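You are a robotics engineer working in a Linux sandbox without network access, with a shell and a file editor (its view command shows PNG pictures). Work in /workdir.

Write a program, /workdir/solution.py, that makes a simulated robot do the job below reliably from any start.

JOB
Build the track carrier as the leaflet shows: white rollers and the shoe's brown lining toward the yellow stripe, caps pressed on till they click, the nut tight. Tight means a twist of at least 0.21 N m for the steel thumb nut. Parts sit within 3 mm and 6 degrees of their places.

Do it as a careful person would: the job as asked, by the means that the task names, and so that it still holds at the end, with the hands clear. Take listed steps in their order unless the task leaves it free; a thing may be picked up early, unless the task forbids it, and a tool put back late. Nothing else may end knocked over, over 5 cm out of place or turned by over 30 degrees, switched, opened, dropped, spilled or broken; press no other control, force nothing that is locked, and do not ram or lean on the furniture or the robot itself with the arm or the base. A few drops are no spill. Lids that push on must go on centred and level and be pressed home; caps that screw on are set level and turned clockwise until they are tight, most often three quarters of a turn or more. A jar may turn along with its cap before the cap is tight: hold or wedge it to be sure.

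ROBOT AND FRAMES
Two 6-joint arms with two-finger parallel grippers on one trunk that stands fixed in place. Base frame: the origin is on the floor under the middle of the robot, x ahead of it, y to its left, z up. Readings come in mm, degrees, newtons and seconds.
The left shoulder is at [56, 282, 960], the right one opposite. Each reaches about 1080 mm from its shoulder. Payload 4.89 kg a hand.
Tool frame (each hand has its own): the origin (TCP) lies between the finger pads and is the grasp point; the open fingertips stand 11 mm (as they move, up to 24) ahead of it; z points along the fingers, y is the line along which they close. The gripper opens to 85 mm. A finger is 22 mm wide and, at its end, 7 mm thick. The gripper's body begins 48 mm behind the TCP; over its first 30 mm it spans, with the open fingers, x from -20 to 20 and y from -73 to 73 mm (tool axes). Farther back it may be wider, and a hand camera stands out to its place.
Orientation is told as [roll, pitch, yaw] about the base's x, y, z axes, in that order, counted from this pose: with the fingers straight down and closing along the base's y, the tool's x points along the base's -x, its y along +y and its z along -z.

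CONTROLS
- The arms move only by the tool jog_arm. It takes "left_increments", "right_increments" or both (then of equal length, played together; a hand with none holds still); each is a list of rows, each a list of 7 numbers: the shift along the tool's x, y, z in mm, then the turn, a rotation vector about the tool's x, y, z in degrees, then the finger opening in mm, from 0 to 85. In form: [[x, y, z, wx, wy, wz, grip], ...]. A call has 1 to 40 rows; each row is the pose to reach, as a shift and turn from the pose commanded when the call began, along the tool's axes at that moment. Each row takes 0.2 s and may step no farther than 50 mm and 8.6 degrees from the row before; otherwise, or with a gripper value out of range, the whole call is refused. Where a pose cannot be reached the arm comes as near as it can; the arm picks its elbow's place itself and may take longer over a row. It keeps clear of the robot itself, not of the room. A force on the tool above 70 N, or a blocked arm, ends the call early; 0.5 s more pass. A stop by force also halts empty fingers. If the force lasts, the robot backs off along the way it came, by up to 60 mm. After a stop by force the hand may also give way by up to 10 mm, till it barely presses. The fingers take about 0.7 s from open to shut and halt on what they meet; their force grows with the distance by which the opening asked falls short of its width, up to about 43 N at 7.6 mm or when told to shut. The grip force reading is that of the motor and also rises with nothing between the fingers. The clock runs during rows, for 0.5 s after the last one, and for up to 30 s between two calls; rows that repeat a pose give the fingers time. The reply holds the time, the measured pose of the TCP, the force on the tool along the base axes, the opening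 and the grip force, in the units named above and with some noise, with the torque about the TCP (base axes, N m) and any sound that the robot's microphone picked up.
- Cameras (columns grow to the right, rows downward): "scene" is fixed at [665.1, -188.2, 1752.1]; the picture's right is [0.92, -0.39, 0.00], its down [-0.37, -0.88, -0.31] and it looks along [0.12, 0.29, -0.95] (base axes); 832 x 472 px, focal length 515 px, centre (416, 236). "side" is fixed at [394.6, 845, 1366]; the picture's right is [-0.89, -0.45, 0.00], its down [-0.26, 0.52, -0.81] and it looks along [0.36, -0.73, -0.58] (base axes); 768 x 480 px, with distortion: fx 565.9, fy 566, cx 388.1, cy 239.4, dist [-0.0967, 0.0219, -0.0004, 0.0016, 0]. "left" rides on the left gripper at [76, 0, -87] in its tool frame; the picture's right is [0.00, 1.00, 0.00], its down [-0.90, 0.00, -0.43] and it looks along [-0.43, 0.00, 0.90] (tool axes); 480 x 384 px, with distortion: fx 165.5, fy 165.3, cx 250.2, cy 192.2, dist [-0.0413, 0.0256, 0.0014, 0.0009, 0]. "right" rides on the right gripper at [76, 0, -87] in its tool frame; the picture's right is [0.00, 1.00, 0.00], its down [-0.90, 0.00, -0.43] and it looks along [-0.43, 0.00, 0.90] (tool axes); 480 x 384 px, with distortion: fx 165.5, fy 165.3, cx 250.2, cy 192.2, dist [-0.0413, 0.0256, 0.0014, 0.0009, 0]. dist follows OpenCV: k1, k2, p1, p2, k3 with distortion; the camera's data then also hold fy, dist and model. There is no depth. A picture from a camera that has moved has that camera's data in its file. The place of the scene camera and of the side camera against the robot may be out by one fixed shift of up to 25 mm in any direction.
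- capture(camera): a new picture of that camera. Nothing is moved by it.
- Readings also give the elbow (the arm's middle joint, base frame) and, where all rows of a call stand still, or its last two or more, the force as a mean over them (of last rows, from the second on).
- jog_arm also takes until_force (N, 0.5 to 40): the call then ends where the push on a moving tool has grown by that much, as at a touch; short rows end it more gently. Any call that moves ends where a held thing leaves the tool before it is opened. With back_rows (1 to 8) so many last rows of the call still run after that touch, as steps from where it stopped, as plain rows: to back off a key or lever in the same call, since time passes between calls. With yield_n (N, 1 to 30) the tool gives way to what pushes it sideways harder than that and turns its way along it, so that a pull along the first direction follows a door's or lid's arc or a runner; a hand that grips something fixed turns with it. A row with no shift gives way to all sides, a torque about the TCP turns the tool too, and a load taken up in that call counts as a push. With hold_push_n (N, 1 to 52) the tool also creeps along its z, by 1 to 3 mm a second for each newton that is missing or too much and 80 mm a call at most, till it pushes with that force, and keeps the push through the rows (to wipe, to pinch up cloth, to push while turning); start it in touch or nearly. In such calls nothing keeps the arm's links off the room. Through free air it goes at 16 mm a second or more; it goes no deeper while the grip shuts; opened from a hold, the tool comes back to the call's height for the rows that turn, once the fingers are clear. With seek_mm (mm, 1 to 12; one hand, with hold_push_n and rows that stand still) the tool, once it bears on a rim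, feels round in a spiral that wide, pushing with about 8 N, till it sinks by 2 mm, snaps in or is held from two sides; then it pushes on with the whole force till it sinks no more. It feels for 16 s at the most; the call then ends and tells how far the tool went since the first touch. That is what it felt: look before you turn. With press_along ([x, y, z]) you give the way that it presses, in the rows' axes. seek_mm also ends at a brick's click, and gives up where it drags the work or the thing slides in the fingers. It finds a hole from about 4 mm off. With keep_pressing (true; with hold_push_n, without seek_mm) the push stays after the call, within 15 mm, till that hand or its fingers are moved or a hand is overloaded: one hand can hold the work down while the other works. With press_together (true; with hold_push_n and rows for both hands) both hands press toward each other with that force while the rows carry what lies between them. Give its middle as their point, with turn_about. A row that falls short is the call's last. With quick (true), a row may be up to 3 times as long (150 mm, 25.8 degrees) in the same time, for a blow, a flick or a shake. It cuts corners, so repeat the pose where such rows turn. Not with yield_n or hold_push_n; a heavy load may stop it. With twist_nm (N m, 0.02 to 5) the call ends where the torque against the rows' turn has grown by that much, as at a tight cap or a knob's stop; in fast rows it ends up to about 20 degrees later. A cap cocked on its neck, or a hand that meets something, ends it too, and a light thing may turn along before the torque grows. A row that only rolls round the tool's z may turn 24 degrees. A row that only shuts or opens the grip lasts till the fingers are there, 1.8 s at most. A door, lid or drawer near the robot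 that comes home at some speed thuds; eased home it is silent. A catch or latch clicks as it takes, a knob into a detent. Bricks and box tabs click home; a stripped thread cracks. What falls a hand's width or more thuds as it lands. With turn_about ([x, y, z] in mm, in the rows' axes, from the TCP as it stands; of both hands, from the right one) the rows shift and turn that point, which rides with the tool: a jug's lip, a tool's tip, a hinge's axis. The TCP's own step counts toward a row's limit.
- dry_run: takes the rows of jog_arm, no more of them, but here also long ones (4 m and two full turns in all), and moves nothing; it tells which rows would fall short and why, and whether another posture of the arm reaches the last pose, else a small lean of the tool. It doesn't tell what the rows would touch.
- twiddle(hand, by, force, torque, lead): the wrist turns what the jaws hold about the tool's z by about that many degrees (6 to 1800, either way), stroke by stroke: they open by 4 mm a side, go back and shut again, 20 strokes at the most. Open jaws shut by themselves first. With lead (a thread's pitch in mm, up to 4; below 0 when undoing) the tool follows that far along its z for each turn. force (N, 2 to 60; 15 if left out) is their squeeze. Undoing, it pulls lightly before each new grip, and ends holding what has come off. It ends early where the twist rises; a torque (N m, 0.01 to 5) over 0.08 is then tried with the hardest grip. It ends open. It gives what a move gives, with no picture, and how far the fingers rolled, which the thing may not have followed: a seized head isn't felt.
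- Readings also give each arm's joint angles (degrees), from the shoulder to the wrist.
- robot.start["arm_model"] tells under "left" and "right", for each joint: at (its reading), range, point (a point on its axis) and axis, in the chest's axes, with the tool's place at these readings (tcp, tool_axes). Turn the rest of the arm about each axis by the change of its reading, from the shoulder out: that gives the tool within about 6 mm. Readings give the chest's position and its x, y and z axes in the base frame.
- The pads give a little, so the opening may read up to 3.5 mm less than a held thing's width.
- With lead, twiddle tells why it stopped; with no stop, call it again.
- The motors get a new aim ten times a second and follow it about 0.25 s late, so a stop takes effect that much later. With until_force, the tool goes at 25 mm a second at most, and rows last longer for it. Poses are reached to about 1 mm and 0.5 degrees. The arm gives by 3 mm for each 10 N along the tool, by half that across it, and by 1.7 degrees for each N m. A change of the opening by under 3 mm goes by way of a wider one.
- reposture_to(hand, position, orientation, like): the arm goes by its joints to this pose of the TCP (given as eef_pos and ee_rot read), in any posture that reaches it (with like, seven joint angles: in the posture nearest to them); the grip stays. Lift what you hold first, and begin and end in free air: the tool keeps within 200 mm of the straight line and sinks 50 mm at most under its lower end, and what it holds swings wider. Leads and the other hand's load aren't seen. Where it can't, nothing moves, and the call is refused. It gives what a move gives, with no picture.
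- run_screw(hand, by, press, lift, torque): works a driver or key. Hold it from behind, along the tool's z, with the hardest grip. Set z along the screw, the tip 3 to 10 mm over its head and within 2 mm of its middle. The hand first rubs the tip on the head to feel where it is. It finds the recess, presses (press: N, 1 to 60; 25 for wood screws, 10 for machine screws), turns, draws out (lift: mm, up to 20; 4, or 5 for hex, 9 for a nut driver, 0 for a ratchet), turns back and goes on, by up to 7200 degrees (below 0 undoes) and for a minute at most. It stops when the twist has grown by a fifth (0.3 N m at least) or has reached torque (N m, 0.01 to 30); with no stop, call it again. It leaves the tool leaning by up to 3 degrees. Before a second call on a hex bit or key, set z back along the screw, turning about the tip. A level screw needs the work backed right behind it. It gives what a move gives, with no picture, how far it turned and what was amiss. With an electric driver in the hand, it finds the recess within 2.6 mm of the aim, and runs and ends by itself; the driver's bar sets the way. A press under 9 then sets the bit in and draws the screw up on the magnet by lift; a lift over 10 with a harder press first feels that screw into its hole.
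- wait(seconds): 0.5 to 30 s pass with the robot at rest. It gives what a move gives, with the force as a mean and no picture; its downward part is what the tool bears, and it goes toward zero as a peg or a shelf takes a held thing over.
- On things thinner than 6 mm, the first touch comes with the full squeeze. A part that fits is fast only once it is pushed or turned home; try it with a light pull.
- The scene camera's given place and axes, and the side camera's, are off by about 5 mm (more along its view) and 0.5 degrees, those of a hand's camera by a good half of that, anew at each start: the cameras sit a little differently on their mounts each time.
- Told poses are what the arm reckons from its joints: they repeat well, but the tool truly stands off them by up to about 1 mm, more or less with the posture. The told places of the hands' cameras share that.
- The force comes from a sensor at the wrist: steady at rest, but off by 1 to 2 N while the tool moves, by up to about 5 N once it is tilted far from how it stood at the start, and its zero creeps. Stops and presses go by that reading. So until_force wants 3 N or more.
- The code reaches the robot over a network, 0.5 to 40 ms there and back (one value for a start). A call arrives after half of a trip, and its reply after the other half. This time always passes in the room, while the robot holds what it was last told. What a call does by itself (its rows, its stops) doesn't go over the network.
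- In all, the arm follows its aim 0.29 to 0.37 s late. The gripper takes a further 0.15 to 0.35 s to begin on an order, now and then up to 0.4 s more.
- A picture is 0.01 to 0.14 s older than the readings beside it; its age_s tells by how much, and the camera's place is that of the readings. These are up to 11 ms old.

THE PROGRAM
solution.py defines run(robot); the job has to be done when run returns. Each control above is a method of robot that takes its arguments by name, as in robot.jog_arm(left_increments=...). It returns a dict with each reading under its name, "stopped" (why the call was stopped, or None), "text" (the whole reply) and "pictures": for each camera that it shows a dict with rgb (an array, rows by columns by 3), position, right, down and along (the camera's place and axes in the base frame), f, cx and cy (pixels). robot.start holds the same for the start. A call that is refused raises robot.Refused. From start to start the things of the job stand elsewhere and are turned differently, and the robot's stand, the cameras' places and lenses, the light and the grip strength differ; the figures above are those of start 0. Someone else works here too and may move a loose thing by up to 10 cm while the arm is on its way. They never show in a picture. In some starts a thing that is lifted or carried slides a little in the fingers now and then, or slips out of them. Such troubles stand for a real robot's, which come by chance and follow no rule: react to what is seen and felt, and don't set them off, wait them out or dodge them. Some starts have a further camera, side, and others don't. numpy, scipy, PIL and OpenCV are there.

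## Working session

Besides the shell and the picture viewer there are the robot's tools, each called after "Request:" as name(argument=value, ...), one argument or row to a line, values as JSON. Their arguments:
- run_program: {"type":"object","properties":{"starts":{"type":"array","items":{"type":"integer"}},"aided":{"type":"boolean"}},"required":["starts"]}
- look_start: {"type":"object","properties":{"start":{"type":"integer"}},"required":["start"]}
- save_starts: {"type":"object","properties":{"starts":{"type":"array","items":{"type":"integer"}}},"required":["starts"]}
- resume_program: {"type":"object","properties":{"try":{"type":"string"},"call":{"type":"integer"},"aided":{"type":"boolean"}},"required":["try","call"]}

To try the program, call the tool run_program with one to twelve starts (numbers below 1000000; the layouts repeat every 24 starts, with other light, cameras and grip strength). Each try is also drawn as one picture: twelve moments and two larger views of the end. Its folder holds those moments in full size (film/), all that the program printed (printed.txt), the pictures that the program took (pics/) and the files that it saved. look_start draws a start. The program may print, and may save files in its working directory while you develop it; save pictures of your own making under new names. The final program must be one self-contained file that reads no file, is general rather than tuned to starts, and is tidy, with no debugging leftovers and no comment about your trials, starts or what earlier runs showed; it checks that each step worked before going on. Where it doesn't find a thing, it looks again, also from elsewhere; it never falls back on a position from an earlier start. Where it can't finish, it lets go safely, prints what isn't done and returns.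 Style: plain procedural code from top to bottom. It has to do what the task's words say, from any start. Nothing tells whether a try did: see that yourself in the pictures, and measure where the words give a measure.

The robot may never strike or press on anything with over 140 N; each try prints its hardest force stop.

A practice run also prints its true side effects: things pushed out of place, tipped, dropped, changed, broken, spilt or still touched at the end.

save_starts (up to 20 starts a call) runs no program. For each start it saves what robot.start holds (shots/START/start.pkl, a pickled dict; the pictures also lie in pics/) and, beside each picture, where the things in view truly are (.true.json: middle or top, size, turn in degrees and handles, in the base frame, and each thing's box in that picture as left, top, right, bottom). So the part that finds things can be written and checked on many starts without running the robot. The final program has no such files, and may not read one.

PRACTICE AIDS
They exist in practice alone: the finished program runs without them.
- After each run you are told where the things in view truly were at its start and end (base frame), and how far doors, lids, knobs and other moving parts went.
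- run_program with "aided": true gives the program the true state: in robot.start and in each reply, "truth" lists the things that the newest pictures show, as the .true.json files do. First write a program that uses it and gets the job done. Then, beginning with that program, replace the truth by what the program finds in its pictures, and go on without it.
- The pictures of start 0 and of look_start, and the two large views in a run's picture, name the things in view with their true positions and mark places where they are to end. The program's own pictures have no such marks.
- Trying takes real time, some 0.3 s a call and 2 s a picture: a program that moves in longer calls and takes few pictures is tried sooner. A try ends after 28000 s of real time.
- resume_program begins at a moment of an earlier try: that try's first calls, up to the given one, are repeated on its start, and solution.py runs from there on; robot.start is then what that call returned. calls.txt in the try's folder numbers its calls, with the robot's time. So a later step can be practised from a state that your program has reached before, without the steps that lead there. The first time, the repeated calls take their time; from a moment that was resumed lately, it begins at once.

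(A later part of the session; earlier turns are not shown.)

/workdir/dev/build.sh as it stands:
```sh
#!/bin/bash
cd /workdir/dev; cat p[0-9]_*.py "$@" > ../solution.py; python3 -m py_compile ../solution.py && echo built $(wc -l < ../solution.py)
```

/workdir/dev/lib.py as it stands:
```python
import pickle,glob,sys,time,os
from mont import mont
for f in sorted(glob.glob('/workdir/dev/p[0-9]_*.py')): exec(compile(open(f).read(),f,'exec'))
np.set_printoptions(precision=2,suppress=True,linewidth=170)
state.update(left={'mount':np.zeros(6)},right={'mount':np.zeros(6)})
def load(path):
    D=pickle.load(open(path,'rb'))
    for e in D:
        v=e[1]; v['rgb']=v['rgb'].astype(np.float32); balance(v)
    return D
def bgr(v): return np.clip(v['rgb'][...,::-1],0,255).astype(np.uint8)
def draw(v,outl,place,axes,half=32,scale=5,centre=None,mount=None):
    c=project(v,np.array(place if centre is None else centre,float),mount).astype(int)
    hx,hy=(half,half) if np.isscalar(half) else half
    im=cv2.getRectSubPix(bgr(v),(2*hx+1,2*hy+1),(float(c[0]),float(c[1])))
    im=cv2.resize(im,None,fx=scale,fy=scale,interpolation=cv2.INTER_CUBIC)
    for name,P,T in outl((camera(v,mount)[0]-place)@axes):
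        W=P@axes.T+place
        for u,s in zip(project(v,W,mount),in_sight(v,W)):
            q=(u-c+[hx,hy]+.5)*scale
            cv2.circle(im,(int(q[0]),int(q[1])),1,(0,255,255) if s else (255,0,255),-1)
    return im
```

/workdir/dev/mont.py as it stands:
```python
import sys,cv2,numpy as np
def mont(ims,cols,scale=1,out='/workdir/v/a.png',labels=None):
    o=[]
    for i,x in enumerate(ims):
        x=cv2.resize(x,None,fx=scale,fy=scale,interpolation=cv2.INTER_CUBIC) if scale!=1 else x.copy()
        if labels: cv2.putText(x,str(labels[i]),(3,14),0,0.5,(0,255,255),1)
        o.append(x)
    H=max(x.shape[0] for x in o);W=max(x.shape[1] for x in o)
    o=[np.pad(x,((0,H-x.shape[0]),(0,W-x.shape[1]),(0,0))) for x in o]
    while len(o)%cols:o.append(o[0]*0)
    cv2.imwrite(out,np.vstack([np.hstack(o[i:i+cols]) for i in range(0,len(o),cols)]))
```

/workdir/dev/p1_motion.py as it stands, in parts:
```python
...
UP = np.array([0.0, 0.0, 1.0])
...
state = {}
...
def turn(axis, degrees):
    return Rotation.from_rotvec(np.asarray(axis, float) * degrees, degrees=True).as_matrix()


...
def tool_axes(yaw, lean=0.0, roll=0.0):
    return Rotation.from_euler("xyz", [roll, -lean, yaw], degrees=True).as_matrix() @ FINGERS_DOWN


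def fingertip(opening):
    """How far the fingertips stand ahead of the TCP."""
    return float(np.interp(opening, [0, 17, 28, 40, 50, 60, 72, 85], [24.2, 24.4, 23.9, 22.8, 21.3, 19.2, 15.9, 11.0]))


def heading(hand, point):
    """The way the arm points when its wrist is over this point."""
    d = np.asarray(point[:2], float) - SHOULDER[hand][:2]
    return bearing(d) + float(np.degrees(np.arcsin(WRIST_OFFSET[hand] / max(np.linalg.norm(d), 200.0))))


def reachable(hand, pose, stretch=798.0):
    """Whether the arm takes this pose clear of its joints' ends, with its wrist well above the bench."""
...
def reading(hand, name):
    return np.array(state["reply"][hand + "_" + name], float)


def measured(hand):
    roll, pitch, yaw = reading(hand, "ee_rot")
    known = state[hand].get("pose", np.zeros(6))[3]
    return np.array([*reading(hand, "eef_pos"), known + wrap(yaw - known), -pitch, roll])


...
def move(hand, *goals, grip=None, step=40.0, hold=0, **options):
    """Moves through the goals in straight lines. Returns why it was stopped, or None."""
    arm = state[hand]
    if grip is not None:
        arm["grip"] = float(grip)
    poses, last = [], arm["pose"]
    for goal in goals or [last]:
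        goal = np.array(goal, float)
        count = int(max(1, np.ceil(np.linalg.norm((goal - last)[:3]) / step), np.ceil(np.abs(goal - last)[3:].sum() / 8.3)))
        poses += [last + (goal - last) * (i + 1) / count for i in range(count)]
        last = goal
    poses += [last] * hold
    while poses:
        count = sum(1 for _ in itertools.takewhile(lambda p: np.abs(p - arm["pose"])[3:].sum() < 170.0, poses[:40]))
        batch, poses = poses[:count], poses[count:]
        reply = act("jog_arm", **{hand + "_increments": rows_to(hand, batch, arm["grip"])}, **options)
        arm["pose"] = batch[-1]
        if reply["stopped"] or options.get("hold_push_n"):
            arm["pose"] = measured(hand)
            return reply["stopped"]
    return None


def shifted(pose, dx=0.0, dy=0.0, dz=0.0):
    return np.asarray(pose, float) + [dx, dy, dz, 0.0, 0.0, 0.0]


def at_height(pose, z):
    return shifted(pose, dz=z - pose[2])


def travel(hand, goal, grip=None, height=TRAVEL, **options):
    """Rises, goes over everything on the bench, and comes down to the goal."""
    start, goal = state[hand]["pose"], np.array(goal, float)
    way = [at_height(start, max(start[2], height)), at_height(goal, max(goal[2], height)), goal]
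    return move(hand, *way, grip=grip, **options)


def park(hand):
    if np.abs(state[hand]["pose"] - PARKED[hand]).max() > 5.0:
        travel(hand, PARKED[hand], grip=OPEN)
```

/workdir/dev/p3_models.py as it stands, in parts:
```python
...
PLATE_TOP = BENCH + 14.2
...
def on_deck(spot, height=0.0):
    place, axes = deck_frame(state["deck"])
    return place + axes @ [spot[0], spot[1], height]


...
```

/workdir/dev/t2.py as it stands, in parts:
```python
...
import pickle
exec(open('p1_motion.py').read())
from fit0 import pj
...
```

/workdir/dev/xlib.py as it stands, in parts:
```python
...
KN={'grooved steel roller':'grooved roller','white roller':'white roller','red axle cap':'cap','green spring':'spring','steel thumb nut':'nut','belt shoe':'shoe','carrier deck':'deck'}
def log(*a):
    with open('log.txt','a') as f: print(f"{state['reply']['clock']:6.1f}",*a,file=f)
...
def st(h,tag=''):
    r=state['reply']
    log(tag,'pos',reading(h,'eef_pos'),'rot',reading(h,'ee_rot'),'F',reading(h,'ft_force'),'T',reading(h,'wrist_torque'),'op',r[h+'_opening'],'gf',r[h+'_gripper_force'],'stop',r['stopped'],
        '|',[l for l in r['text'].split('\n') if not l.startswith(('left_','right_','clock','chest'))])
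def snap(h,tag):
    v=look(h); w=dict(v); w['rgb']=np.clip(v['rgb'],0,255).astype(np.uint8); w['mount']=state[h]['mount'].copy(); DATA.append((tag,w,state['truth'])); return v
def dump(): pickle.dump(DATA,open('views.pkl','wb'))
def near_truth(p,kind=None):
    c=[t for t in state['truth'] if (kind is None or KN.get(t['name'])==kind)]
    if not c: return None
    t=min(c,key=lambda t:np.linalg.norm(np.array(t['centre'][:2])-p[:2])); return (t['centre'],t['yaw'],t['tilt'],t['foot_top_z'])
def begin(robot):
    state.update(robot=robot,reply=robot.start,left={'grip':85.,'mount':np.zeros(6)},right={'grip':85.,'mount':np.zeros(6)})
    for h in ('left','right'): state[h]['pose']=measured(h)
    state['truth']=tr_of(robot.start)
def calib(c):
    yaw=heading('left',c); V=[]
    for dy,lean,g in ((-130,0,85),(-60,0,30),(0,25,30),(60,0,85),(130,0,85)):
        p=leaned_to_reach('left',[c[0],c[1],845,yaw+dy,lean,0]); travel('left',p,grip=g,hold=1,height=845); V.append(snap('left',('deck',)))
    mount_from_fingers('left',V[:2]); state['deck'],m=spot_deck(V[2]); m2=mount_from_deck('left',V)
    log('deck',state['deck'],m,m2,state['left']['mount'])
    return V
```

```bash
cd /workdir; cut -c1-330 runs/007_start7/log.txt
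```

```text
  21.9 deck [898.45 163.37 754.2   60.4 ] 0.7483637706194668 0.7328805950822211 [-0.78  0.68  6.7   0.03  0.34 -0.1 ]
  21.9 off [-0.16  0.11 -0.37]
  29.2 gripped grooved steel roller pos [618.5 367.  765. ] rot [0.1 0.  8.5] F [-0.5  0.2  0.2] T [-0.01 -0.04  0.  ] op 40.0 gf 22.1 stop None | ["left joints allow a turn about the tool's z of: [170.0, -170.0]"]
  33.4  hover pos [828.5 110.4 812.9] rot [ 0.2 -0.2 60.3] F [ 0.   0.2 -1. ] T [-0.04 -0.01  0.  ] op 40.0 gf 21.5 stop None | ["left joints allow a turn about the tool's z of: [240.0, -100.0]"]
  35.5  down pos [828.8 110.2 798.4] rot [-0.2 -0.2 60.3] F [ 0.2 -0.4  1.4] T [0.02 0.   0.  ] op 40.0 gf 22.2 stop stopped in row 8 (left hand): the force on the tool changed by as much as was asked; the commanded pose now lies on the row's line, as far along as the tool got | ["left joints allow a turn about the tool's z of: 
  35.5    bottom above plate 18.899999999999977
  41.2  seek pos [829.6 109.9 781.9] rot [ 0.1  0.1 60.4] F [ 0.  -0.8  0.8] T [ 0.04 -0.02  0.  ] op 40.0 gf 21.8 stop stopped in row 4 (left hand): it sank and bears again, or is held from two sides; the commanded pose is now the measured one | ["left joints allow a turn about the tool's z of: [240.0, -100.0]", 'the left tool 
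  41.2    bottom above plate 2.3999999999999773
  43.6    truth ([830.0, 110.0, 765.0], -98.0, 0, [757.0, 773.0]) target [828.5 111.1 754.2]
  49.7 gripped grooved steel roller pos [962.4 475.7 764.9] rot [-0.1  0.2 11.9] F [0.2 0.3 0.7] T [-0.05  0.02 -0.01] op 39.3 gf 21.9 stop None | ["left joints allow a turn about the tool's z of: [170.0, -170.0]"]
  53.2  hover pos [907.8 250.2 812.6] rot [ 0.   0.3 60.1] F [ 0.2 -0.4 -0.9] T [0.06 0.02 0.  ] op 39.3 gf 22.1 stop None | ["left joints allow a turn about the tool's z of: [230.0, -110.0]"]
  55.4  down pos [908.  249.6 798.3] rot [ 0.   0.3 60.1] F [0.3 0.5 1.2] T [-0.07  0.04  0.  ] op 39.3 gf 22.0 stop stopped in row 8 (left hand): the force on the tool changed by as much as was asked; the commanded pose now lies on the row's line, as far along as the tool got | ["left joints allow a turn about the tool's z of: 
  55.4    bottom above plate 18.799999999999955
  59.2  seek pos [909.  249.5 782. ] rot [ 0.   0.1 60.4] F [ 0.2 -0.2  1.5] T [-0.02  0.01 -0.01] op 39.3 gf 21.7 stop stopped in row 4 (left hand): it sank and bears again, or is held from two sides; the commanded pose is now the measured one | ["left joints allow a turn about the tool's z of: [230.0, -110.0]", 'the left tool 
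  59.2    bottom above plate 2.5
  61.5    truth ([909.0, 249.0, 765.0], -110.0, 0, [757.0, 773.0]) target [907.54 250.21 754.2 ]
  67.6 gripped white roller pos [614.1 465.3 765.6] rot [ 0.   0.1 18.6] F [ 0.  -0.2  0.3] T [ 0.03  0.   -0.01] op 31.7 gf 22.0 stop None | ["left joints allow a turn about the tool's z of: [170.0, -170.0]"]
  72.5  hover pos [889.8  76.2 812.4] rot [-0.1 -0.1 60.4] F [0.2 0.2 0.2] T [-0.04  0.02 -0.01] op 31.7 gf 21.8 stop None | ["left joints allow a turn about the tool's z of: [250.0, -100.0]"]
  74.7  down pos [888.9  76.5 798.1] rot [-0.1 -0.1 60.4] F [-0.7 -0.5  0.2] T [ 0.02  0.01 -0.01] op 31.7 gf 22.5 stop stopped in row 8 (left hand): the force on the tool changed by as much as was asked; the commanded pose now lies on the row's line, as far along as the tool got | ["left joints allow a turn about the tool's z o
  74.7    bottom above plate 17.866666666666674
  77.6  seek pos [889.1  76.3 782.3] rot [ 0.1 -0.1 60.4] F [-0.1 -0.6  1.4] T [0.05 0.   0.  ] op 31.7 gf 21.3 stop stopped in row 4 (left hand): it sank and bears again, or is held from two sides; the commanded pose is now the measured one | ["left joints allow a turn about the tool's z of: [250.0, -100.0]", 'the left tool wen
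  77.6    bottom above plate 2.066666666666606
  80.0    truth ([889.0, 77.0, 765.0], -127.0, 0, [757.0, 773.0]) target [889.36  76.52 754.2 ]
  86.3 gripped white roller pos [801.1 455.5 773.9] rot [-0.1  0.1 13.1] F [-0.3  0.   0.5] T [ 0.01 -0.05 -0.01] op 31.7 gf 21.4 stop None | ["left joints allow a turn about the tool's z of: [170.0, -170.0]"]
  90.2  hover pos [957.2 230.9 849.7] rot [-0.2  0.  57.3] F [-0.1  0.5  0.3] T [-0.08 -0.02 -0.01] op 31.7 gf 22.2 stop None | ['left hand out of reach, approached as far as the arm can: row 9 (row 9: joint 3 at its end (1 is at the shoulder); short by 19.0 mm and 3.0 degrees)', "left joints allow a turn about the tool's z of: 
  93.2  down pos [957.3 231.  814.7] rot [-0.1  0.1 57.3] F [-0.1  0.3  0.1] T [-0.05 -0.02 -0.01] op 31.7 gf 21.6 stop None | ["left joints allow a turn about the tool's z of: [230.0, -110.0]"]
  93.2    bottom above plate 34.4666666666667
 103.5  seek pos [955.  235.3 780. ] rot [-0.6  0.3 57.2] F [-0.2  0.3  1.8] T [-0.05 -0.06 -0.01] op 31.7 gf 21.7 stop stopped in row 4 (left hand): it sank and bears again, or is held from two sides; the commanded pose is now the measured one | ["left joints allow a turn about the tool's z of: [230.0, -110.0]", 'the left tool 
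 103.5    bottom above plate -0.2333333333333485
 105.8    truth ([952.0, 236.0, 762.0], 155.0, 0, [754.0, 770.0]) target [968.4  215.63 754.2 ]
 111.8 gripped red axle cap pos [627.2 -41.8 767.2] rot [  0.1   0.2 -28.8] F [0.3 0.  0.8] T [-0.01  0.03 -0.01] op 16.4 gf 22.2 stop None | ["left joints allow a turn about the tool's z of: [170.0, -170.0]"]
 116.3  hover pos [908.2 250.  815.2] rot [ 0.2 -0.1 60.3] F [0.  0.4 0.9] T [-0.06  0.    0.  ] op 16.4 gf 22.3 stop None | ["left joints allow a turn about the tool's z of: [230.0, -110.0]"]
 117.7  down pos [908.2 249.9 808.5] rot [ 0.1 -0.1 60.2] F [0.1 0.5 1.6] T [-0.08 -0.01 -0.01] op 16.4 gf 22.1 stop stopped in row 4 (left hand): the force on the tool changed by as much as was asked; the commanded pose now lies on the row's line, as far along as the tool got | ["left joints allow a turn about the tool's z of: 
 117.7    bottom above plate 26.399999999999977
 118.8  push pos [908.2 249.9 808.5] rot [ 0.2  0.  60.2] F [0.  0.3 3.1] T [-0.05 -0.01 -0.01] op 16.4 gf 22.2 stop None | ["left joints allow a turn about the tool's z of: [230.0, -110.0]"]
 119.9  push pos [908.3 249.8 808.4] rot [ 0.1  0.  60.2] F [0.  0.5 4.9] T [-0.08  0.04 -0.01] op 16.4 gf 22.0 stop None | ["left joints allow a turn about the tool's z of: [230.0, -110.0]"]
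 120.9  push pos [908.5 249.7 808.2] rot [ 0.1  0.  60.2] F [-0.3  0.   8.6] T [-0.02  0.06  0.  ] op 16.4 gf 21.6 stop None | ["left joints allow a turn about the tool's z of: [230.0, -110.0]"]
 122.0  push pos [908.4 249.8 808.2] rot [-0.1 -0.1 60.2] F [ 0.9 -0.2 10.2] T [-0.05  0.06  0.  ] op 16.4 gf 21.4 stop None | ["left joints allow a turn about the tool's z of: [230.0, -110.0]"]
 123.1  push pos [908.8 250.1 807.5] rot [ 0.  -0.1 60.2] F [ 0.   1.  10.6] T [-0.06  0.12 -0.01] op 16.4 gf 21.6 stop None | ["left joints allow a turn about the tool's z of: [230.0, -110.0]"]
 124.2  push pos [908.8 250.3 807.2] rot [-0.1 -0.1 60.2] F [ 0.9  0.3 10.7] T [-0.06  0.06  0.  ] op 16.4 gf 22.0 stop None | ["left joints allow a turn about the tool's z of: [230.0, -110.0]"]
 125.2  push pos [909.  250.5 806.9] rot [-0.1 -0.1 60.2] F [ 0.8  0.5 11.9] T [-0.02  0.01  0.  ] op 16.4 gf 21.6 stop None | ["left joints allow a turn about the tool's z of: [230.0, -110.0]"]
 126.3  push pos [908.9 250.7 805.3] rot [-0.1 -0.2 60.3] F [ 1.   1.9 12.7] T [-0.03  0.01 -0.01] op 16.4 gf 22.0 stop None | ["left joints allow a turn about the tool's z of: [230.0, -110.0]"]
 127.4  push pos [909.1 251.2 804.6] rot [-0.1 -0.2 60.3] F [ 1.2  2.3 12.9] T [-0.06 -0.05 -0.01] op 16.4 gf 22.4 stop None | ["left joints allow a turn about the tool's z of: [230.0, -110.0]"]
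 128.4  push pos [909.1 251.4 804.2] rot [-0.1 -0.2 60.3] F [ 0.5  2.3 14. ] T [-0.06 -0.06 -0.01] op 16.4 gf 21.5 stop None | ["left joints allow a turn about the tool's z of: [230.0, -110.0]"]
 129.5  push pos [909.2 251.2 803. ] rot [-0.1 -0.2 60.2] F [ 0.6  2.7 15.1] T [-0.07  0.02 -0.01] op 16.4 gf 21.8 stop None | ["left joints allow a turn about the tool's z of: [230.0, -110.0]"]
 130.6  push pos [909.5 251.1 802.5] rot [ 0.  -0.3 60.2] F [-0.4  4.8 16.9] T [-0.04  0.1  -0.04] op 16.4 gf 22.4 stop None | ["left joints allow a turn about the tool's z of: [230.0, -110.0]"]
 131.7  push pos [909.2 251.5 801.9] rot [-0.1 -0.2 60.2] F [ 0.2  2.6 17.3] T [ 0.01  0.07 -0.02] op 16.4 gf 22.0 stop None | ["left joints allow a turn about the tool's z of: [230.0, -110.0]"]
 132.7  push pos [909.1 251.5 801.5] rot [-0.1 -0.3 60.3] F [ 0.6  3.8 18.1] T [ 0.    0.07 -0.02] op 16.4 gf 21.9 stop None | ["left joints allow a turn about the tool's z of: [230.0, -110.0]"]
 136.4    truth ([931.0, 300.0, 749.0], -33.0, 90, [738.0, 759.0]) target [907.54 250.21 754.2 ]
 141.6 gripped red axle cap pos [703.4 122.7 767.8] rot [  0.    0.  -13.8] F [0.1 0.1 0.8] T [-0.02  0.    0.  ] op 16.9 gf 22.0 stop None | ["left joints allow a turn about the tool's z of: [170.0, -170.0]"]
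 145.6  hover pos [952.4 211.7 849.1] rot [-0.1  0.2 56.4] F [ 0.1 -0.1  0.4] T [ 0.02  0.   -0.01] op 16.9 gf 21.9 stop None | ['left hand out of reach, approached as far as the arm can: row 10 (row 10: joint 3 at its end (1 is at the shoulder); short by 17.0 mm and 4.0 degrees)', "left joints allow a turn about the tool's z of
 148.7  down pos [952.4 211.5 815.2] rot [-0.1  0.2 56.4] F [-0.5  0.3  0.8] T [-0.03 -0.07  0.  ] op 16.9 gf 22.0 stop None | ["left joints allow a turn about the tool's z of: [230.0, -110.0]"]
 148.7    bottom above plate 33.10000000000002
 149.8  push pos [952.1 211.6 813.5] rot [ 0.   0.2 56.4] F [0.5 0.3 0.6] T [-0.05  0.07 -0.01] op 16.9 gf 21.7 stop None | ["left joints allow a turn about the tool's z of: [230.0, -110.0]"]
 150.8  push pos [952.2 211.6 812.6] rot [ 0.   0.2 56.4] F [-0.2  0.4  0.4] T [-0.05 -0.03  0.  ] op 16.9 gf 21.5 stop None | ["left joints allow a turn about the tool's z of: [230.0, -110.0]"]
 151.9  push pos [952.4 211.6 811.6] rot [ 0.   0.2 56.4] F [-0.1  0.6  0.3] T [-0.08 -0.01  0.  ] op 16.9 gf 22.2 stop None | ["left joints allow a turn about the tool's z of: [230.0, -110.0]"]
 153.0  push pos [952.1 211.5 809.9] rot [ 0.   0.2 56.4] F [ 0.2 -0.3  0.5] T [0.04 0.03 0.  ] op 16.9 gf 21.9 stop None | ["left joints allow a turn about the tool's z of: [230.0, -110.0]"]
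 154.0  push pos [952.  211.4 808.9] rot [ 0.   0.2 56.4] F [-0.2 -0.1  0.4] T [ 0.01 -0.01  0.  ] op 16.9 gf 21.8 stop None | ["left joints allow a turn about the tool's z of: [230.0, -110.0]"]
 155.1  push pos [952.1 211.1 808.4] rot [ 0.   0.3 56.3] F [-1.7 -0.4  2.3] T [0.02 0.   0.  ] op 16.9 gf 21.9 stop None | ["left joints allow a turn about the tool's z of: [230.0, -110.0]"]
 156.2  push pos [952.  211.5 806.3] rot [ 0.   0.3 56.4] F [-1.4 -0.3  0.3] T [ 0.04  0.06 -0.01] op 16.9 gf 21.9 stop None | ["left joints allow a turn about the tool's z of: [230.0, -110.0]"]
 157.2  push pos [952.1 211.1 805.7] rot [ 0.1  0.3 56.4] F [-3.   0.3  1.8] T [0.01 0.05 0.  ] op 16.9 gf 21.7 stop None | ["left joints allow a turn about the tool's z of: [230.0, -110.0]"]
 158.3  push pos [952.  211.1 805.7] rot [-0.1  0.2 56.4] F [-1.9 -0.2  3.4] T [0.05 0.04 0.  ] op 16.9 gf 21.0 stop None | ["left joints allow a turn about the tool's z of: [230.0, -110.0]"]
 159.4  push pos [952.2 211.  805.7] rot [ 0.   0.2 56.4] F [-4.8  0.8  6.4] T [ 0.07  0.11 -0.01] op 16.9 gf 21.8 stop None | ["left joints allow a turn about the tool's z of: [230.0, -110.0]"]
 160.5  push pos [952.1 211.  805.6] rot [-0.2  0.1 56.4] F [-3.6  0.1  8.2] T [0.03 0.01 0.  ] op 16.9 gf 22.2 stop None | ["left joints allow a turn about the tool's z of: [230.0, -110.0]"]
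 161.5  push pos [952.1 210.9 805.6] rot [-0.2  0.1 56.4] F [-4.3  0.5 10.4] T [ 0.03 -0.03  0.01] op 16.9 gf 21.6 stop None | ["left joints allow a turn about the tool's z of: [230.0, -110.0]"]
 162.6  push pos [952.  210.8 805.6] rot [-0.3  0.1 56.4] F [-5.3  0.7 12.9] T [ 0.01 -0.03  0.01] op 16.9 gf 21.4 stop None | ["left joints allow a turn about the tool's z of: [230.0, -110.0]"]
 163.7  push pos [952.1 210.8 805.4] rot [-0.3  0.2 56.3] F [-5.6 -1.  13.6] T [-0.02 -0.02  0.  ] op 16.9 gf 21.4 stop None | ["left joints allow a turn about the tool's z of: [230.0, -110.0]"]
 167.5    truth ([925.0, 202.0, 761.0], 165.0, 180, [754.0, 768.0]) target [968.4  215.63 754.2 ]
 171.4 gripped red axle cap pos [949.9 212.  848.8] rot [-0.3 -0.1 56.3] F [ 0.1 -0.1  0.5] T [0.01 0.02 0.  ] op 0.0 gf 17.9 stop None | ["left joints allow a turn about the tool's z of: [230.0, -110.0]"]
 175.6  hover pos [944.9 303.4 859.5] rot [ -0.4   0.7 133. ] F [-0.3 -0.6  0.8] T [ 0.09 -0.06 -0.01] op 0.0 gf 18.2 stop None | ["left joints allow a turn about the tool's z of: [300.0, -40.0]"]
 178.7  down pos [945.6 303.2 824.3] rot [ -0.4   0.7 133. ] F [-0.2  0.4  0.6] T [-0.06 -0.04  0.  ] op 0.0 gf 17.8 stop None | ["left joints allow a turn about the tool's z of: [300.0, -40.0]"]
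 178.7    bottom above plate 42.19999999999993
 179.8  push pos [945.6 303.3 823.1] rot [ -0.4   0.7 133. ] F [ 0.1 -0.1  0.7] T [0.02 0.01 0.  ] op 0.0 gf 18.5 stop None | ["left joints allow a turn about the tool's z of: [300.0, -40.0]"]
 180.8  push pos [945.6 303.2 821.6] rot [ -0.4   0.7 133. ] F [-0.2  0.3  0.2] T [-0.04 -0.05  0.  ] op 0.0 gf 17.9 stop None | ["left joints allow a turn about the tool's z of: [300.0, -40.0]"]
 181.9  push pos [945.5 303.1 820.5] rot [ -0.4   0.7 133. ] F [0.4 0.2 0.7] T [-0.03  0.05  0.  ] op 0.0 gf 18.0 stop None | ["left joints allow a turn about the tool's z of: [300.0, -40.0]"]
 183.0  push pos [945.6 303.2 819.6] rot [ -0.4   0.7 133. ] F [ 0.6 -0.4  0.9] T [ 0.05  0.08 -0.01] op 0.0 gf 18.1 stop None | ["left joints allow a turn about the tool's z of: [300.0, -40.0]"]
 184.1  push pos [945.7 303.1 817.9] rot [ -0.4   0.7 133. ] F [0.1 0.  0.4] T [0. 0. 0.] op 0.0 gf 17.6 stop None | ["left joints allow a turn about the tool's z of: [300.0, -40.0]"]
 185.1  push pos [945.6 303.1 816.9] rot [ -0.4   0.7 133. ] F [-0.1  0.2  0.6] T [-0.04 -0.01  0.  ] op 0.0 gf 18.0 stop None | ["left joints allow a turn about the tool's z of: [300.0, -40.0]"]
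 186.2  push pos [945.6 303.3 815.8] rot [ -0.4   0.7 133. ] F [ 0.  -0.1  0.9] T [ 0.01 -0.01  0.  ] op 0.0 gf 17.8 stop None | ["left joints allow a turn about the tool's z of: [300.0, -40.0]"]
 187.3  push pos [945.6 303.  814.8] rot [ -0.4   0.7 133. ] F [-0.2 -0.3  0.4] T [ 0.05 -0.03 -0.01] op 0.0 gf 18.1 stop None | ["left joints allow a turn about the tool's z of: [300.0, -40.0]"]
 188.3  push pos [945.9 303.8 813.1] rot [ -0.4   0.7 133. ] F [ 0.2 -0.4  0.6] T [ 0.06  0.02 -0.01] op 0.0 gf 17.7 stop None | ["left joints allow a turn about the tool's z of: [300.0, -40.0]"]
 189.4  push pos [945.7 303.7 812.5] rot [ -0.4   0.7 133. ] F [ 0.4 -0.1  1.1] T [0.   0.05 0.  ] op 0.0 gf 17.8 stop None | ["left joints allow a turn about the tool's z of: [300.0, -40.0]"]
 190.5  push pos [945.6 303.6 810.7] rot [ -0.4   0.7 133. ] F [ 0.1 -0.6  1.1] T [0.08 0.02 0.  ] op 0.0 gf 17.6 stop None | ["left joints allow a turn about the tool's z of: [300.0, -40.0]"]
 191.6  push pos [945.6 303.7 809.6] rot [ -0.4   0.7 133. ] F [ 0.2 -0.5  1.2] T [0.06 0.02 0.  ] op 0.0 gf 18.2 stop None | ["left joints allow a turn about the tool's z of: [300.0, -40.0]"]
 192.6  push pos [945.7 303.7 808.7] rot [ -0.4   0.7 133. ] F [0.1 0.1 1.1] T [-0.01  0.   -0.01] op 0.0 gf 17.7 stop None | ["left joints allow a turn about the tool's z of: [300.0, -40.0]"]
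 193.7  push pos [945.4 303.6 807.5] rot [ -0.4   0.7 133. ] F [ 0.2 -0.2  0.3] T [0.03 0.02 0.  ] op 0.0 gf 18.1 stop None | ["left joints allow a turn about the tool's z of: [300.0, -40.0]"]
 197.3    truth ([742.0, 81.0, 747.0], 13.0, 0, [740.0, 754.0]) target [828.5 111.1 754.2]
 202.8 gripped red axle cap pos [854.5 251.7 810.3] rot [-0.8 -0.1 64.5] F [ 0.1 -0.3  1. ] T [0.04 0.   0.  ] op 0.0 gf 18.1 stop None | ["left joints allow a turn about the tool's z of: [240.0, -100.0]"]
 206.5  hover pos [969.4 335.5 892.8] rot [ -1.1   0.8 121.5] F [-0.1 -0.1  0.2] T [ 0.03 -0.03 -0.01] op 0.0 gf 17.9 stop None | ['left hand out of reach, approached as far as the arm can: row 9 (row 9: joint 3 at its end (1 is at the shoulder); short by 12.0 mm and 4.0 degrees)', "left joints allow a turn about the tool's z of
 209.6  down pos [970.2 334.7 859.1] rot [ -1.2   0.8 121.4] F [-0.3 -0.1  0.8] T [ 0.02 -0.05  0.  ] op 0.0 gf 17.7 stop None | ["left joints allow a turn about the tool's z of: [290.0, -50.0]"]
 209.6    bottom above plate 77.0
 210.7  push pos [970.1 334.8 857.4] rot [ -1.2   0.8 121.4] F [-0.4 -0.1  0.8] T [ 0.01 -0.06  0.  ] op 0.0 gf 18.0 stop None | ["left joints allow a turn about the tool's z of: [290.0, -50.0]"]
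 211.8  push pos [970.2 334.8 856.4] rot [ -1.2   0.8 121.4] F [0.  0.  1.1] T [0.   0.   0.01] op 0.0 gf 17.5 stop None | ["left joints allow a turn about the tool's z of: [290.0, -50.0]"]
 212.8  push pos [970.3 334.6 855.3] rot [ -1.2   0.8 121.4] F [-0.2 -0.2  0.3] T [ 0.03 -0.03  0.01] op 0.0 gf 17.7 stop None | ["left joints allow a turn about the tool's z of: [290.0, -50.0]"]
 213.9  push pos [970.5 335.6 853.7] rot [ -1.1   0.8 121.4] F [-0.1 -0.4  0.4] T [ 0.06 -0.03  0.01] op 0.0 gf 17.3 stop None | ["left joints allow a turn about the tool's z of: [290.0, -50.0]"]
 215.0  push pos [970.  334.5 852.8] rot [ -1.1   0.8 121.4] F [0.  0.5 0.9] T [-0.08  0.    0.  ] op 0.0 gf 18.0 stop None | ["left joints allow a turn about the tool's z of: [290.0, -50.0]"]
 216.1  push pos [970.1 335.1 851.5] rot [ -1.2   0.8 121.4] F [-0.2 -0.1  0.9] T [ 0.01 -0.04  0.  ] op 0.0 gf 17.4 stop None | ["left joints allow a turn about the tool's z of: [290.0, -50.0]"]
 217.1  push pos [970.2 335.2 850.4] rot [ -1.2   0.8 121.4] F [ 0.  -0.2  0.4] T [ 0.03 -0.02 -0.01] op 0.0 gf 17.7 stop None | ["left joints allow a turn about the tool's z of: [290.0, -50.0]"]
 218.2  push pos [970.4 335.2 849.3] rot [ -1.2   0.8 121.4] F [0.3 0.2 0.1] T [-0.04  0.03  0.  ] op 0.0 gf 18.2 stop None | ["left joints allow a turn about the tool's z of: [290.0, -50.0]"]
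 219.3  push pos [970.5 335.2 848.4] rot [ -1.2   0.8 121.4] F [-0.2  0.   0.6] T [ 0.   -0.04  0.  ] op 0.0 gf 17.8 stop None | ["left joints allow a turn about the tool's z of: [290.0, -50.0]"]
 220.3  push pos [970.4 335.  846.8] rot [ -1.2   0.8 121.4] F [0.2 0.1 0.3] T [-0.01  0.02  0.  ] op 0.0 gf 17.9 stop None | ["left joints allow a turn about the tool's z of: [290.0, -50.0]"]
 221.4  push pos [970.2 335.  845.7] rot [ -1.2   0.8 121.4] F [0.2 0.1 0.8] T [-0.02  0.02  0.01] op 0.0 gf 17.3 stop None | ["left joints allow a turn about the tool's z of: [290.0, -50.0]"]
 222.5  push pos [970.4 334.7 844.7] rot [ -1.2   0.8 121.4] F [0.1 0.1 1.1] T [-0.02  0.    0.  ] op 0.0 gf 17.7 stop None | ["left joints allow a turn about the tool's z of: [290.0, -50.0]"]
 223.6  push pos [970.5 335.  843. ] rot [ -1.1   0.8 121.4] F [ 0.1 -0.3  0.8] T [0.04 0.   0.  ] op 0.0 gf 18.5 stop None | ["left joints allow a turn about the tool's z of: [290.0, -50.0]"]
 224.6  push pos [970.3 334.8 841.9] rot [ -1.1   0.8 121.4] F [0.6 0.3 0.8] T [-0.04  0.08  0.  ] op 0.0 gf 17.7 stop None | ["left joints allow a turn about the tool's z of: [290.0, -50.0]"]
 228.2    truth ([925.0, 202.0, 761.0], 165.0, 180, [754.0, 768.0]) target [889.36  76.52 754.2 ]
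 232.1 gripped green spring pos [968.2 335.9 883.1] rot [ -1.2   0.8 121.9] F [-0.3  0.1  0.5] T [-0.02 -0.05  0.01] op 0.0 gf 17.6 stop None | ["left joints allow a turn about the tool's z of: [290.0, -50.0]"]
 235.8  hover pos [811.  356.  916.8] rot [   0.6    2.  -179.1] F [0.4 0.4 0.4] T [-0.05  0.05 -0.01] op 0.0 gf 17.5 stop None | ['left hand out of reach, approached as far as the arm can: row 9 (row 9: joint 6 at its end (1 is at the shoulder); short by 14.0 mm and 6.0 degrees)', "left joints allow a turn about the tool's z of
 239.4  down pos [812.4 355.2 872.4] rot [   0.6    2.  -179.2] F [0.3 0.2 0.7] T [-0.04  0.03  0.  ] op 0.0 gf 18.1 stop None | ["left joints allow a turn about the tool's z of: [350.0, 0.0]"]
 239.4    bottom above plate 85.8117647058823
 242.0    truth ([698.0, 26.0, 752.0], -36.0, 0, [740.0, 764.0]) target [881.16 132.94 754.2 ]
 246.4 gripped green spring pos [958.2 354.2 937.4] rot [ -0.9   1.9 139.5] F [0.  0.1 0.3] T [-0.02  0.    0.  ] op 0.0 gf 18.0 stop None | ["left joints allow a turn about the tool's z of: [310.0, -40.0]"]
 249.7  hover pos [864.3 241.8 969.3] rot [  0.4   2.6 172.4] F [-0.1 -0.2  0.9] T [ 0.03 -0.02 -0.01] op 0.0 gf 17.7 stop None | ['left hand out of reach, approached as far as the arm can: row 6 (row 6: joint 6 at its end (1 is at the shoulder); short by 24.0 mm and 6.0 degrees)', "left joints allow a turn about the tool's z of
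 253.4  down pos [865.7 241.  925. ] rot [  0.5   2.5 172.3] F [ 0.1 -0.1  0.8] T [0.02 0.02 0.  ] op 0.0 gf 17.4 stop None | ["left joints allow a turn about the tool's z of: [350.0, 0.0]"]
 253.4    bottom above plate 138.41176470588232
 256.0    truth ([698.0, 26.0, 752.0], -36.0, 0, [740.0, 764.0]) target [915.74 193.8  754.2 ]
```

```bash
cd /workdir/dev; cat > s1.py <<'EOF'
exec(open('lib.py').read())
D=pickle.load(open(sys.argv[1],'rb'))
idx=[int(a) for a in sys.argv[2:]]
if not idx:
    print([(i,d[0]) for i,d in enumerate(D)])
else:
    mont([D[i][1]['rgb'][130:330,150:350,::-1] for i in idx],4,2,labels=[str(D[i][0]) for i in idx])
EOF
python3 s1.py ../runs/007_start7/views.pkl | cut -c1-900; python3 s1.py ../runs/007_start7/views.pkl 5 6 7 8 13 14 15 16 21 22 23 24
```

```text
[(0, ('deck',)), (1, ('deck',)), (2, ('deck',)), (3, ('deck',)), (4, ('deck',)), (5, ('grip', 'grooved steel roller')), (6, ('lifted', 'grooved steel roller')), (7, ('hover',)), (8, ('left', 'grooved roller')), (9, ('grip', 'grooved steel roller')), (10, ('lifted', 'grooved steel roller')), (11, ('hover',)), (12, ('left', 'grooved roller')), (13, ('grip', 'white roller')), (14, ('lifted', 'white roller')), (15, ('hover',)), (16, ('left', 'white roller')), (17, ('grip', 'white roller')), (18, ('lifted', 'white roller')), (19, ('hover',)), (20, ('left', 'white roller')), (21, ('grip', 'red axle cap')), (22, ('lifted', 'red axle cap')), (23, ('hover',)), (24, ('left', 'cap')), (25, ('grip', 'red axle cap')), (26, ('lifted', 'red axle cap')), (27, ('hover',)), (28, ('left', 'cap')), (29, ('grip', 'red axle cap')), (30, ('lifted', 'red axle cap')), (31, ('hover',)), (32, ('left', 'cap')), (33
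```

View /workdir/v/a.png

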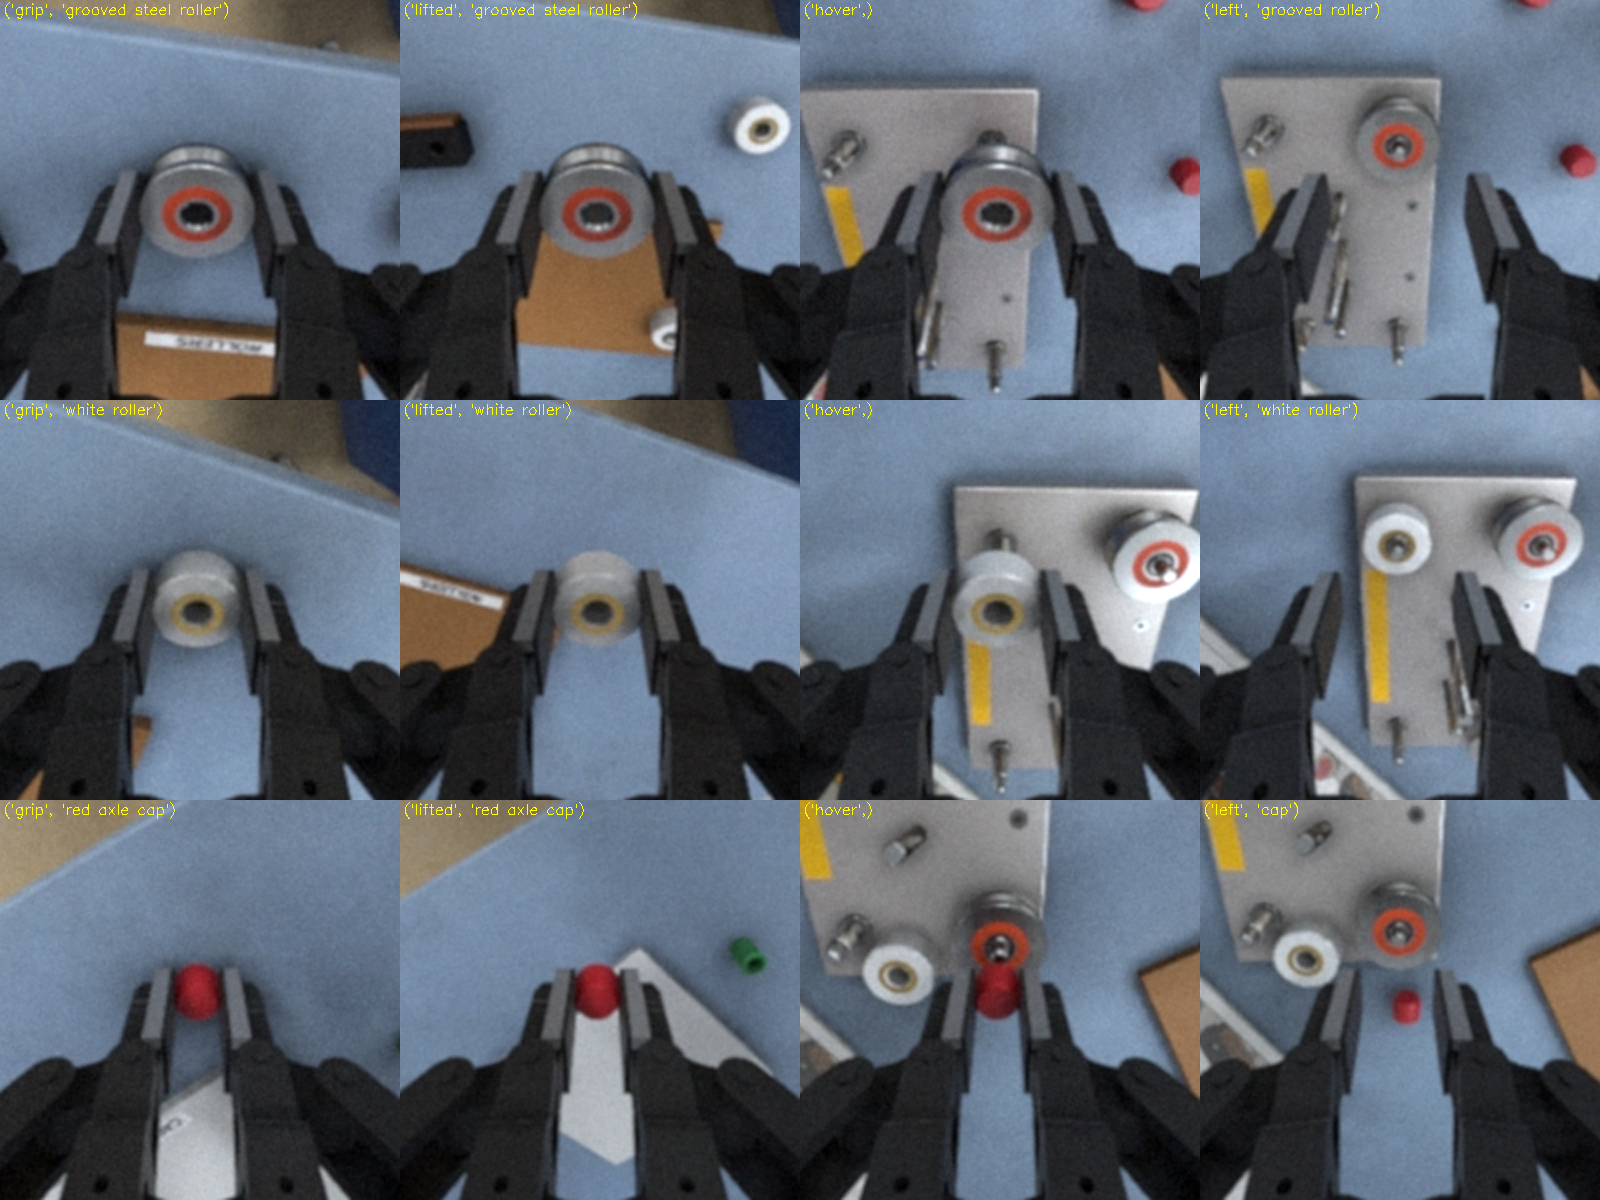

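```bash
cd /workdir/dev; python3 - <<'EOF'
s=open('p1_motion.py').read()
old=s[s.index("        arm[\"pose\"] = batch[-1]\n"):s.index("def shifted")]
new='''        arm["pose"] = batch[-1]
        trouble = reply["stopped"] or ("out of reach" if "out of reach" in reply["text"] else None)
        if trouble or options.get("hold_push_n"):
            arm["pose"] = measured(hand)
            return trouble
    return None


'''
open('p1_motion.py','w').write(s.replace(old,new))
s=open('xlib.py').read()
old=s[s.index("def st("):s.index("def snap")]
new='''def st(h,tag='',ref=None):
    r=state['reply']
    ex=[l for l in r['text'].split('\\n') if not l.startswith(('left_','right_','clock','chest','left joints allow','right joints allow','stopped in'))]
    p=reading(h,'eef_pos')-(0 if ref is None else ref)
    log(tag,p,'F',reading(h,'ft_force'),'op',r[h+'_opening'],(r['stopped'] or '')[28:75].split(';')[0],' '.join(ex)[:260])
'''
open('xlib.py','w').write(s.replace(old,new))
EOF
cat > x2.py <<'EOF'

def run(robot):
    begin(robot); T=state['truth']; h='left'
    park('right')
    dk=[t for t in T if t['name']=='carrier deck'][0]
    calib(np.array(dk['centre']))
    def parts(kind):
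        return sorted([t for t in T if KN.get(t['name'])==kind and reachable(h,[*t['centre'][:2],770,heading(h,t['centre']),0,0])],key=lambda t:t['centre'][0])
    def pick(t,width,yaw,clear=1.5):
        c=np.array(t['centre']); z=t['foot_top_z'][0]+clear+fingertip(width)
        travel(h,[c[0],c[1],z+25,yaw+90,0,0],grip=width+16); move(h,[c[0],c[1],z,yaw+90,0,0]); move(h,grip=0); a=reading(h,'eef_pos'); move(h,grip=width+16)
        move(h,[c[0],c[1],z,yaw,0,0]); move(h,grip=0); b=reading(h,'eef_pos')
        log('gripped',t['name'],'x offset in tool',((a-b)@tool_axes(yaw))[0].round(2),reading(h,'opening'))
        snap(h,('grip',t['name']))
        move(h,[c[0],c[1],850,yaw,0,0])
        return b[2]-t['foot_top_z'][0]
    dyaw=state['deck'][3]
    def yaw_for(p,base):
        w=heading(h,p); return min([base+180*k for k in range(-3,4)],key=lambda y:abs(y-w))
    def leave(width,p,kind):
        move(h,grip=width+10); move(h,at_height(state[h]['pose'],830)); snap(h,('left',kind)); log('   truth',near_truth(p,kind),'target',p)
    def probe(ref,yaw,top,offs,depth=5):
        A=turn(UP,yaw); o=[]
        for dx,dy in offs:
            q=ref+A@[dx,dy,0]
            move(h,[q[0],q[1],q[2]+top+2.5,yaw,0,0],hold=1); a=reading(h,'eef_pos')
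            s=move(h,[q[0],q[1],q[2]+top-depth,yaw,0,0],step=1.5,until_force=3); b=reading(h,'eef_pos')
            log('   ',(dx,dy),'from',((a-ref)@A)[:2].round(1),'to',((b-ref)@A).round(1),'F',reading(h,'ft_force')@A,'STOP' if s else '',[l for l in state['reply']['text'].split('\n') if 'sound' in l or 'click' in l])
            move(h,at_height(state[h]['pose'],q[2]+top+2.5))
    below=pick(parts('grooved roller')[0],40,heading(h,parts('grooved roller')[0]['centre'])); p=on_deck((-80,35)); yaw=yaw_for(p,dyaw); ref=p+[0,0,below]
    travel(h,[*(ref+[0,0,35]),yaw,0,0],height=850); snap(h,('hover',)); move(h,[*(ref+[0,0,22]),yaw,0,0],until_force=4)
    probe(ref,yaw,19,[(-1.5,0),(-.75,0),(0,0),(.75,0),(1.5,0),(0,-1.5),(0,-.75),(0,.75),(0,1.5)])
    move(h,[*(ref+[0,0,21]),yaw,0,0]); move(h,hold=3,hold_push_n=8,seek_mm=3); st(h,'seek',ref); leave(40,p,'grooved roller')
    t=parts('cap')[0]; below=pick(t,17,heading(h,t['centre'])); ref=p+[0,0,below]
    travel(h,[*(ref+[0,0,40]),yaw,0,0],height=850); snap(h,('hover',))
    probe(ref,yaw,27,[(-1.5,0),(-.75,0),(0,0),(.75,0),(1.5,0),(0,-1.5),(0,-.75),(0,.75),(0,1.5)],depth=4)
    move(h,[*(ref+[0,0,29]),yaw,0,0]); snap(h,('hover',)); move(h,hold=3,hold_push_n=8,seek_mm=3); st(h,'seek',ref); snap(h,('seeked',))
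    for f in (10,14,18,22,26):
        move(h,hold=5,hold_push_n=f); st(h,f'push{f}',ref)
    snap(h,('pushed',))
    leave(17,p,'cap')
    z=PLATE_TOP+33+24.2
    move(h,[p[0],p[1],z+12,yaw,0,0],grip=0,hold=4); move(h,[p[0],p[1],z-5,yaw,0,0],step=2,until_force=3); st(h,'touch',np.array([*p[:2],z]))
    for f in (10,20,30,40,50):
        move(h,hold=5,hold_push_n=f); st(h,f'push{f}',np.array([*p[:2],z]))
    move(h,shifted(state[h]['pose'],dz=20)); leave(50,p,'cap')
    dump()
EOF
./build.sh xlib.py x2.py
```

```text
built 570
```

Request:
run_program(
  starts=[7],
  aided=true,
)

```text
start 7: the program ran to its end; ended at 187 s after 115 calls; force stops 0; side effects: none; picture: runs/008_start7/film.png
truly, at the start (base frame, mm): carrier deck middle [900.0, 162.0, 773.0], turned 60.0 degrees; grooved steel roller middle [619.0, 367.0, 748.0], turned -150.0 degrees; grooved steel roller middle [962.0, 476.0, 748.0], turned -159.0 degrees; white roller middle [614.0, 465.0, 748.0], turned -168.0 degrees; white roller middle [801.0, 455.0, 756.0], turned 109.0 degrees; green spring middle [708.0, -155.0, 760.0], turned 54.0 degrees; green spring middle [698.0, 26.0, 752.0], turned -36.0 degrees; belt shoe middle [662.0, 238.0, 747.0], turned -78.0 degrees; red axle cap middle [627.0, -42.0, 747.0], turned -76.0 degrees; red axle cap middle [742.0, 81.0, 747.0], turned 13.0 degrees; red axle cap middle [703.0, 123.0, 747.0], turned -21.0 degrees; red axle cap middle [752.0, 183.0, 747.0], turned 66.0 degrees; steel thumb nut middle [970.0, -105.0, 747.0], turned -18.0 degrees; kit board middle [775.0, 390.0, 744.0], turned -90.0 degrees; kit board middle [763.0, -92.0, 744.0], turned -74.0 degrees
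truly, at the end (base frame, mm): carrier deck middle [897.0, 161.0, 773.0], turned 59.0 degrees; grooved steel roller middle [827.0, 110.0, 765.0], turned -103.0 degrees; grooved steel roller middle [962.0, 476.0, 748.0], turned -159.0 degrees; white roller middle [614.0, 465.0, 748.0], turned -168.0 degrees; white roller middle [801.0, 455.0, 756.0], turned 109.0 degrees; green spring middle [708.0, -155.0, 760.0], turned 54.0 degrees; green spring middle [698.0, 26.0, 752.0], turned -36.0 degrees; belt shoe middle [662.0, 238.0, 747.0], turned -78.0 degrees; red axle cap middle [827.0, 109.0, 781.0], turned 14.0 degrees; red axle cap middle [742.0, 81.0, 747.0], turned 13.0 degrees; red axle cap middle [703.0, 123.0, 747.0], turned -21.0 degrees; red axle cap middle [752.0, 183.0, 747.0], turned 66.0 degrees; steel thumb nut middle [970.0, -105.0, 747.0], turned -18.0 degrees; kit board middle [763.0, -92.0, 744.0], turned -74.0 degrees; kit board middle [775.0, 390.0, 744.0], turned -90.0 degrees; leaflet middle [1129.0, 150.0, 873.0], turned -88.0 degrees
```

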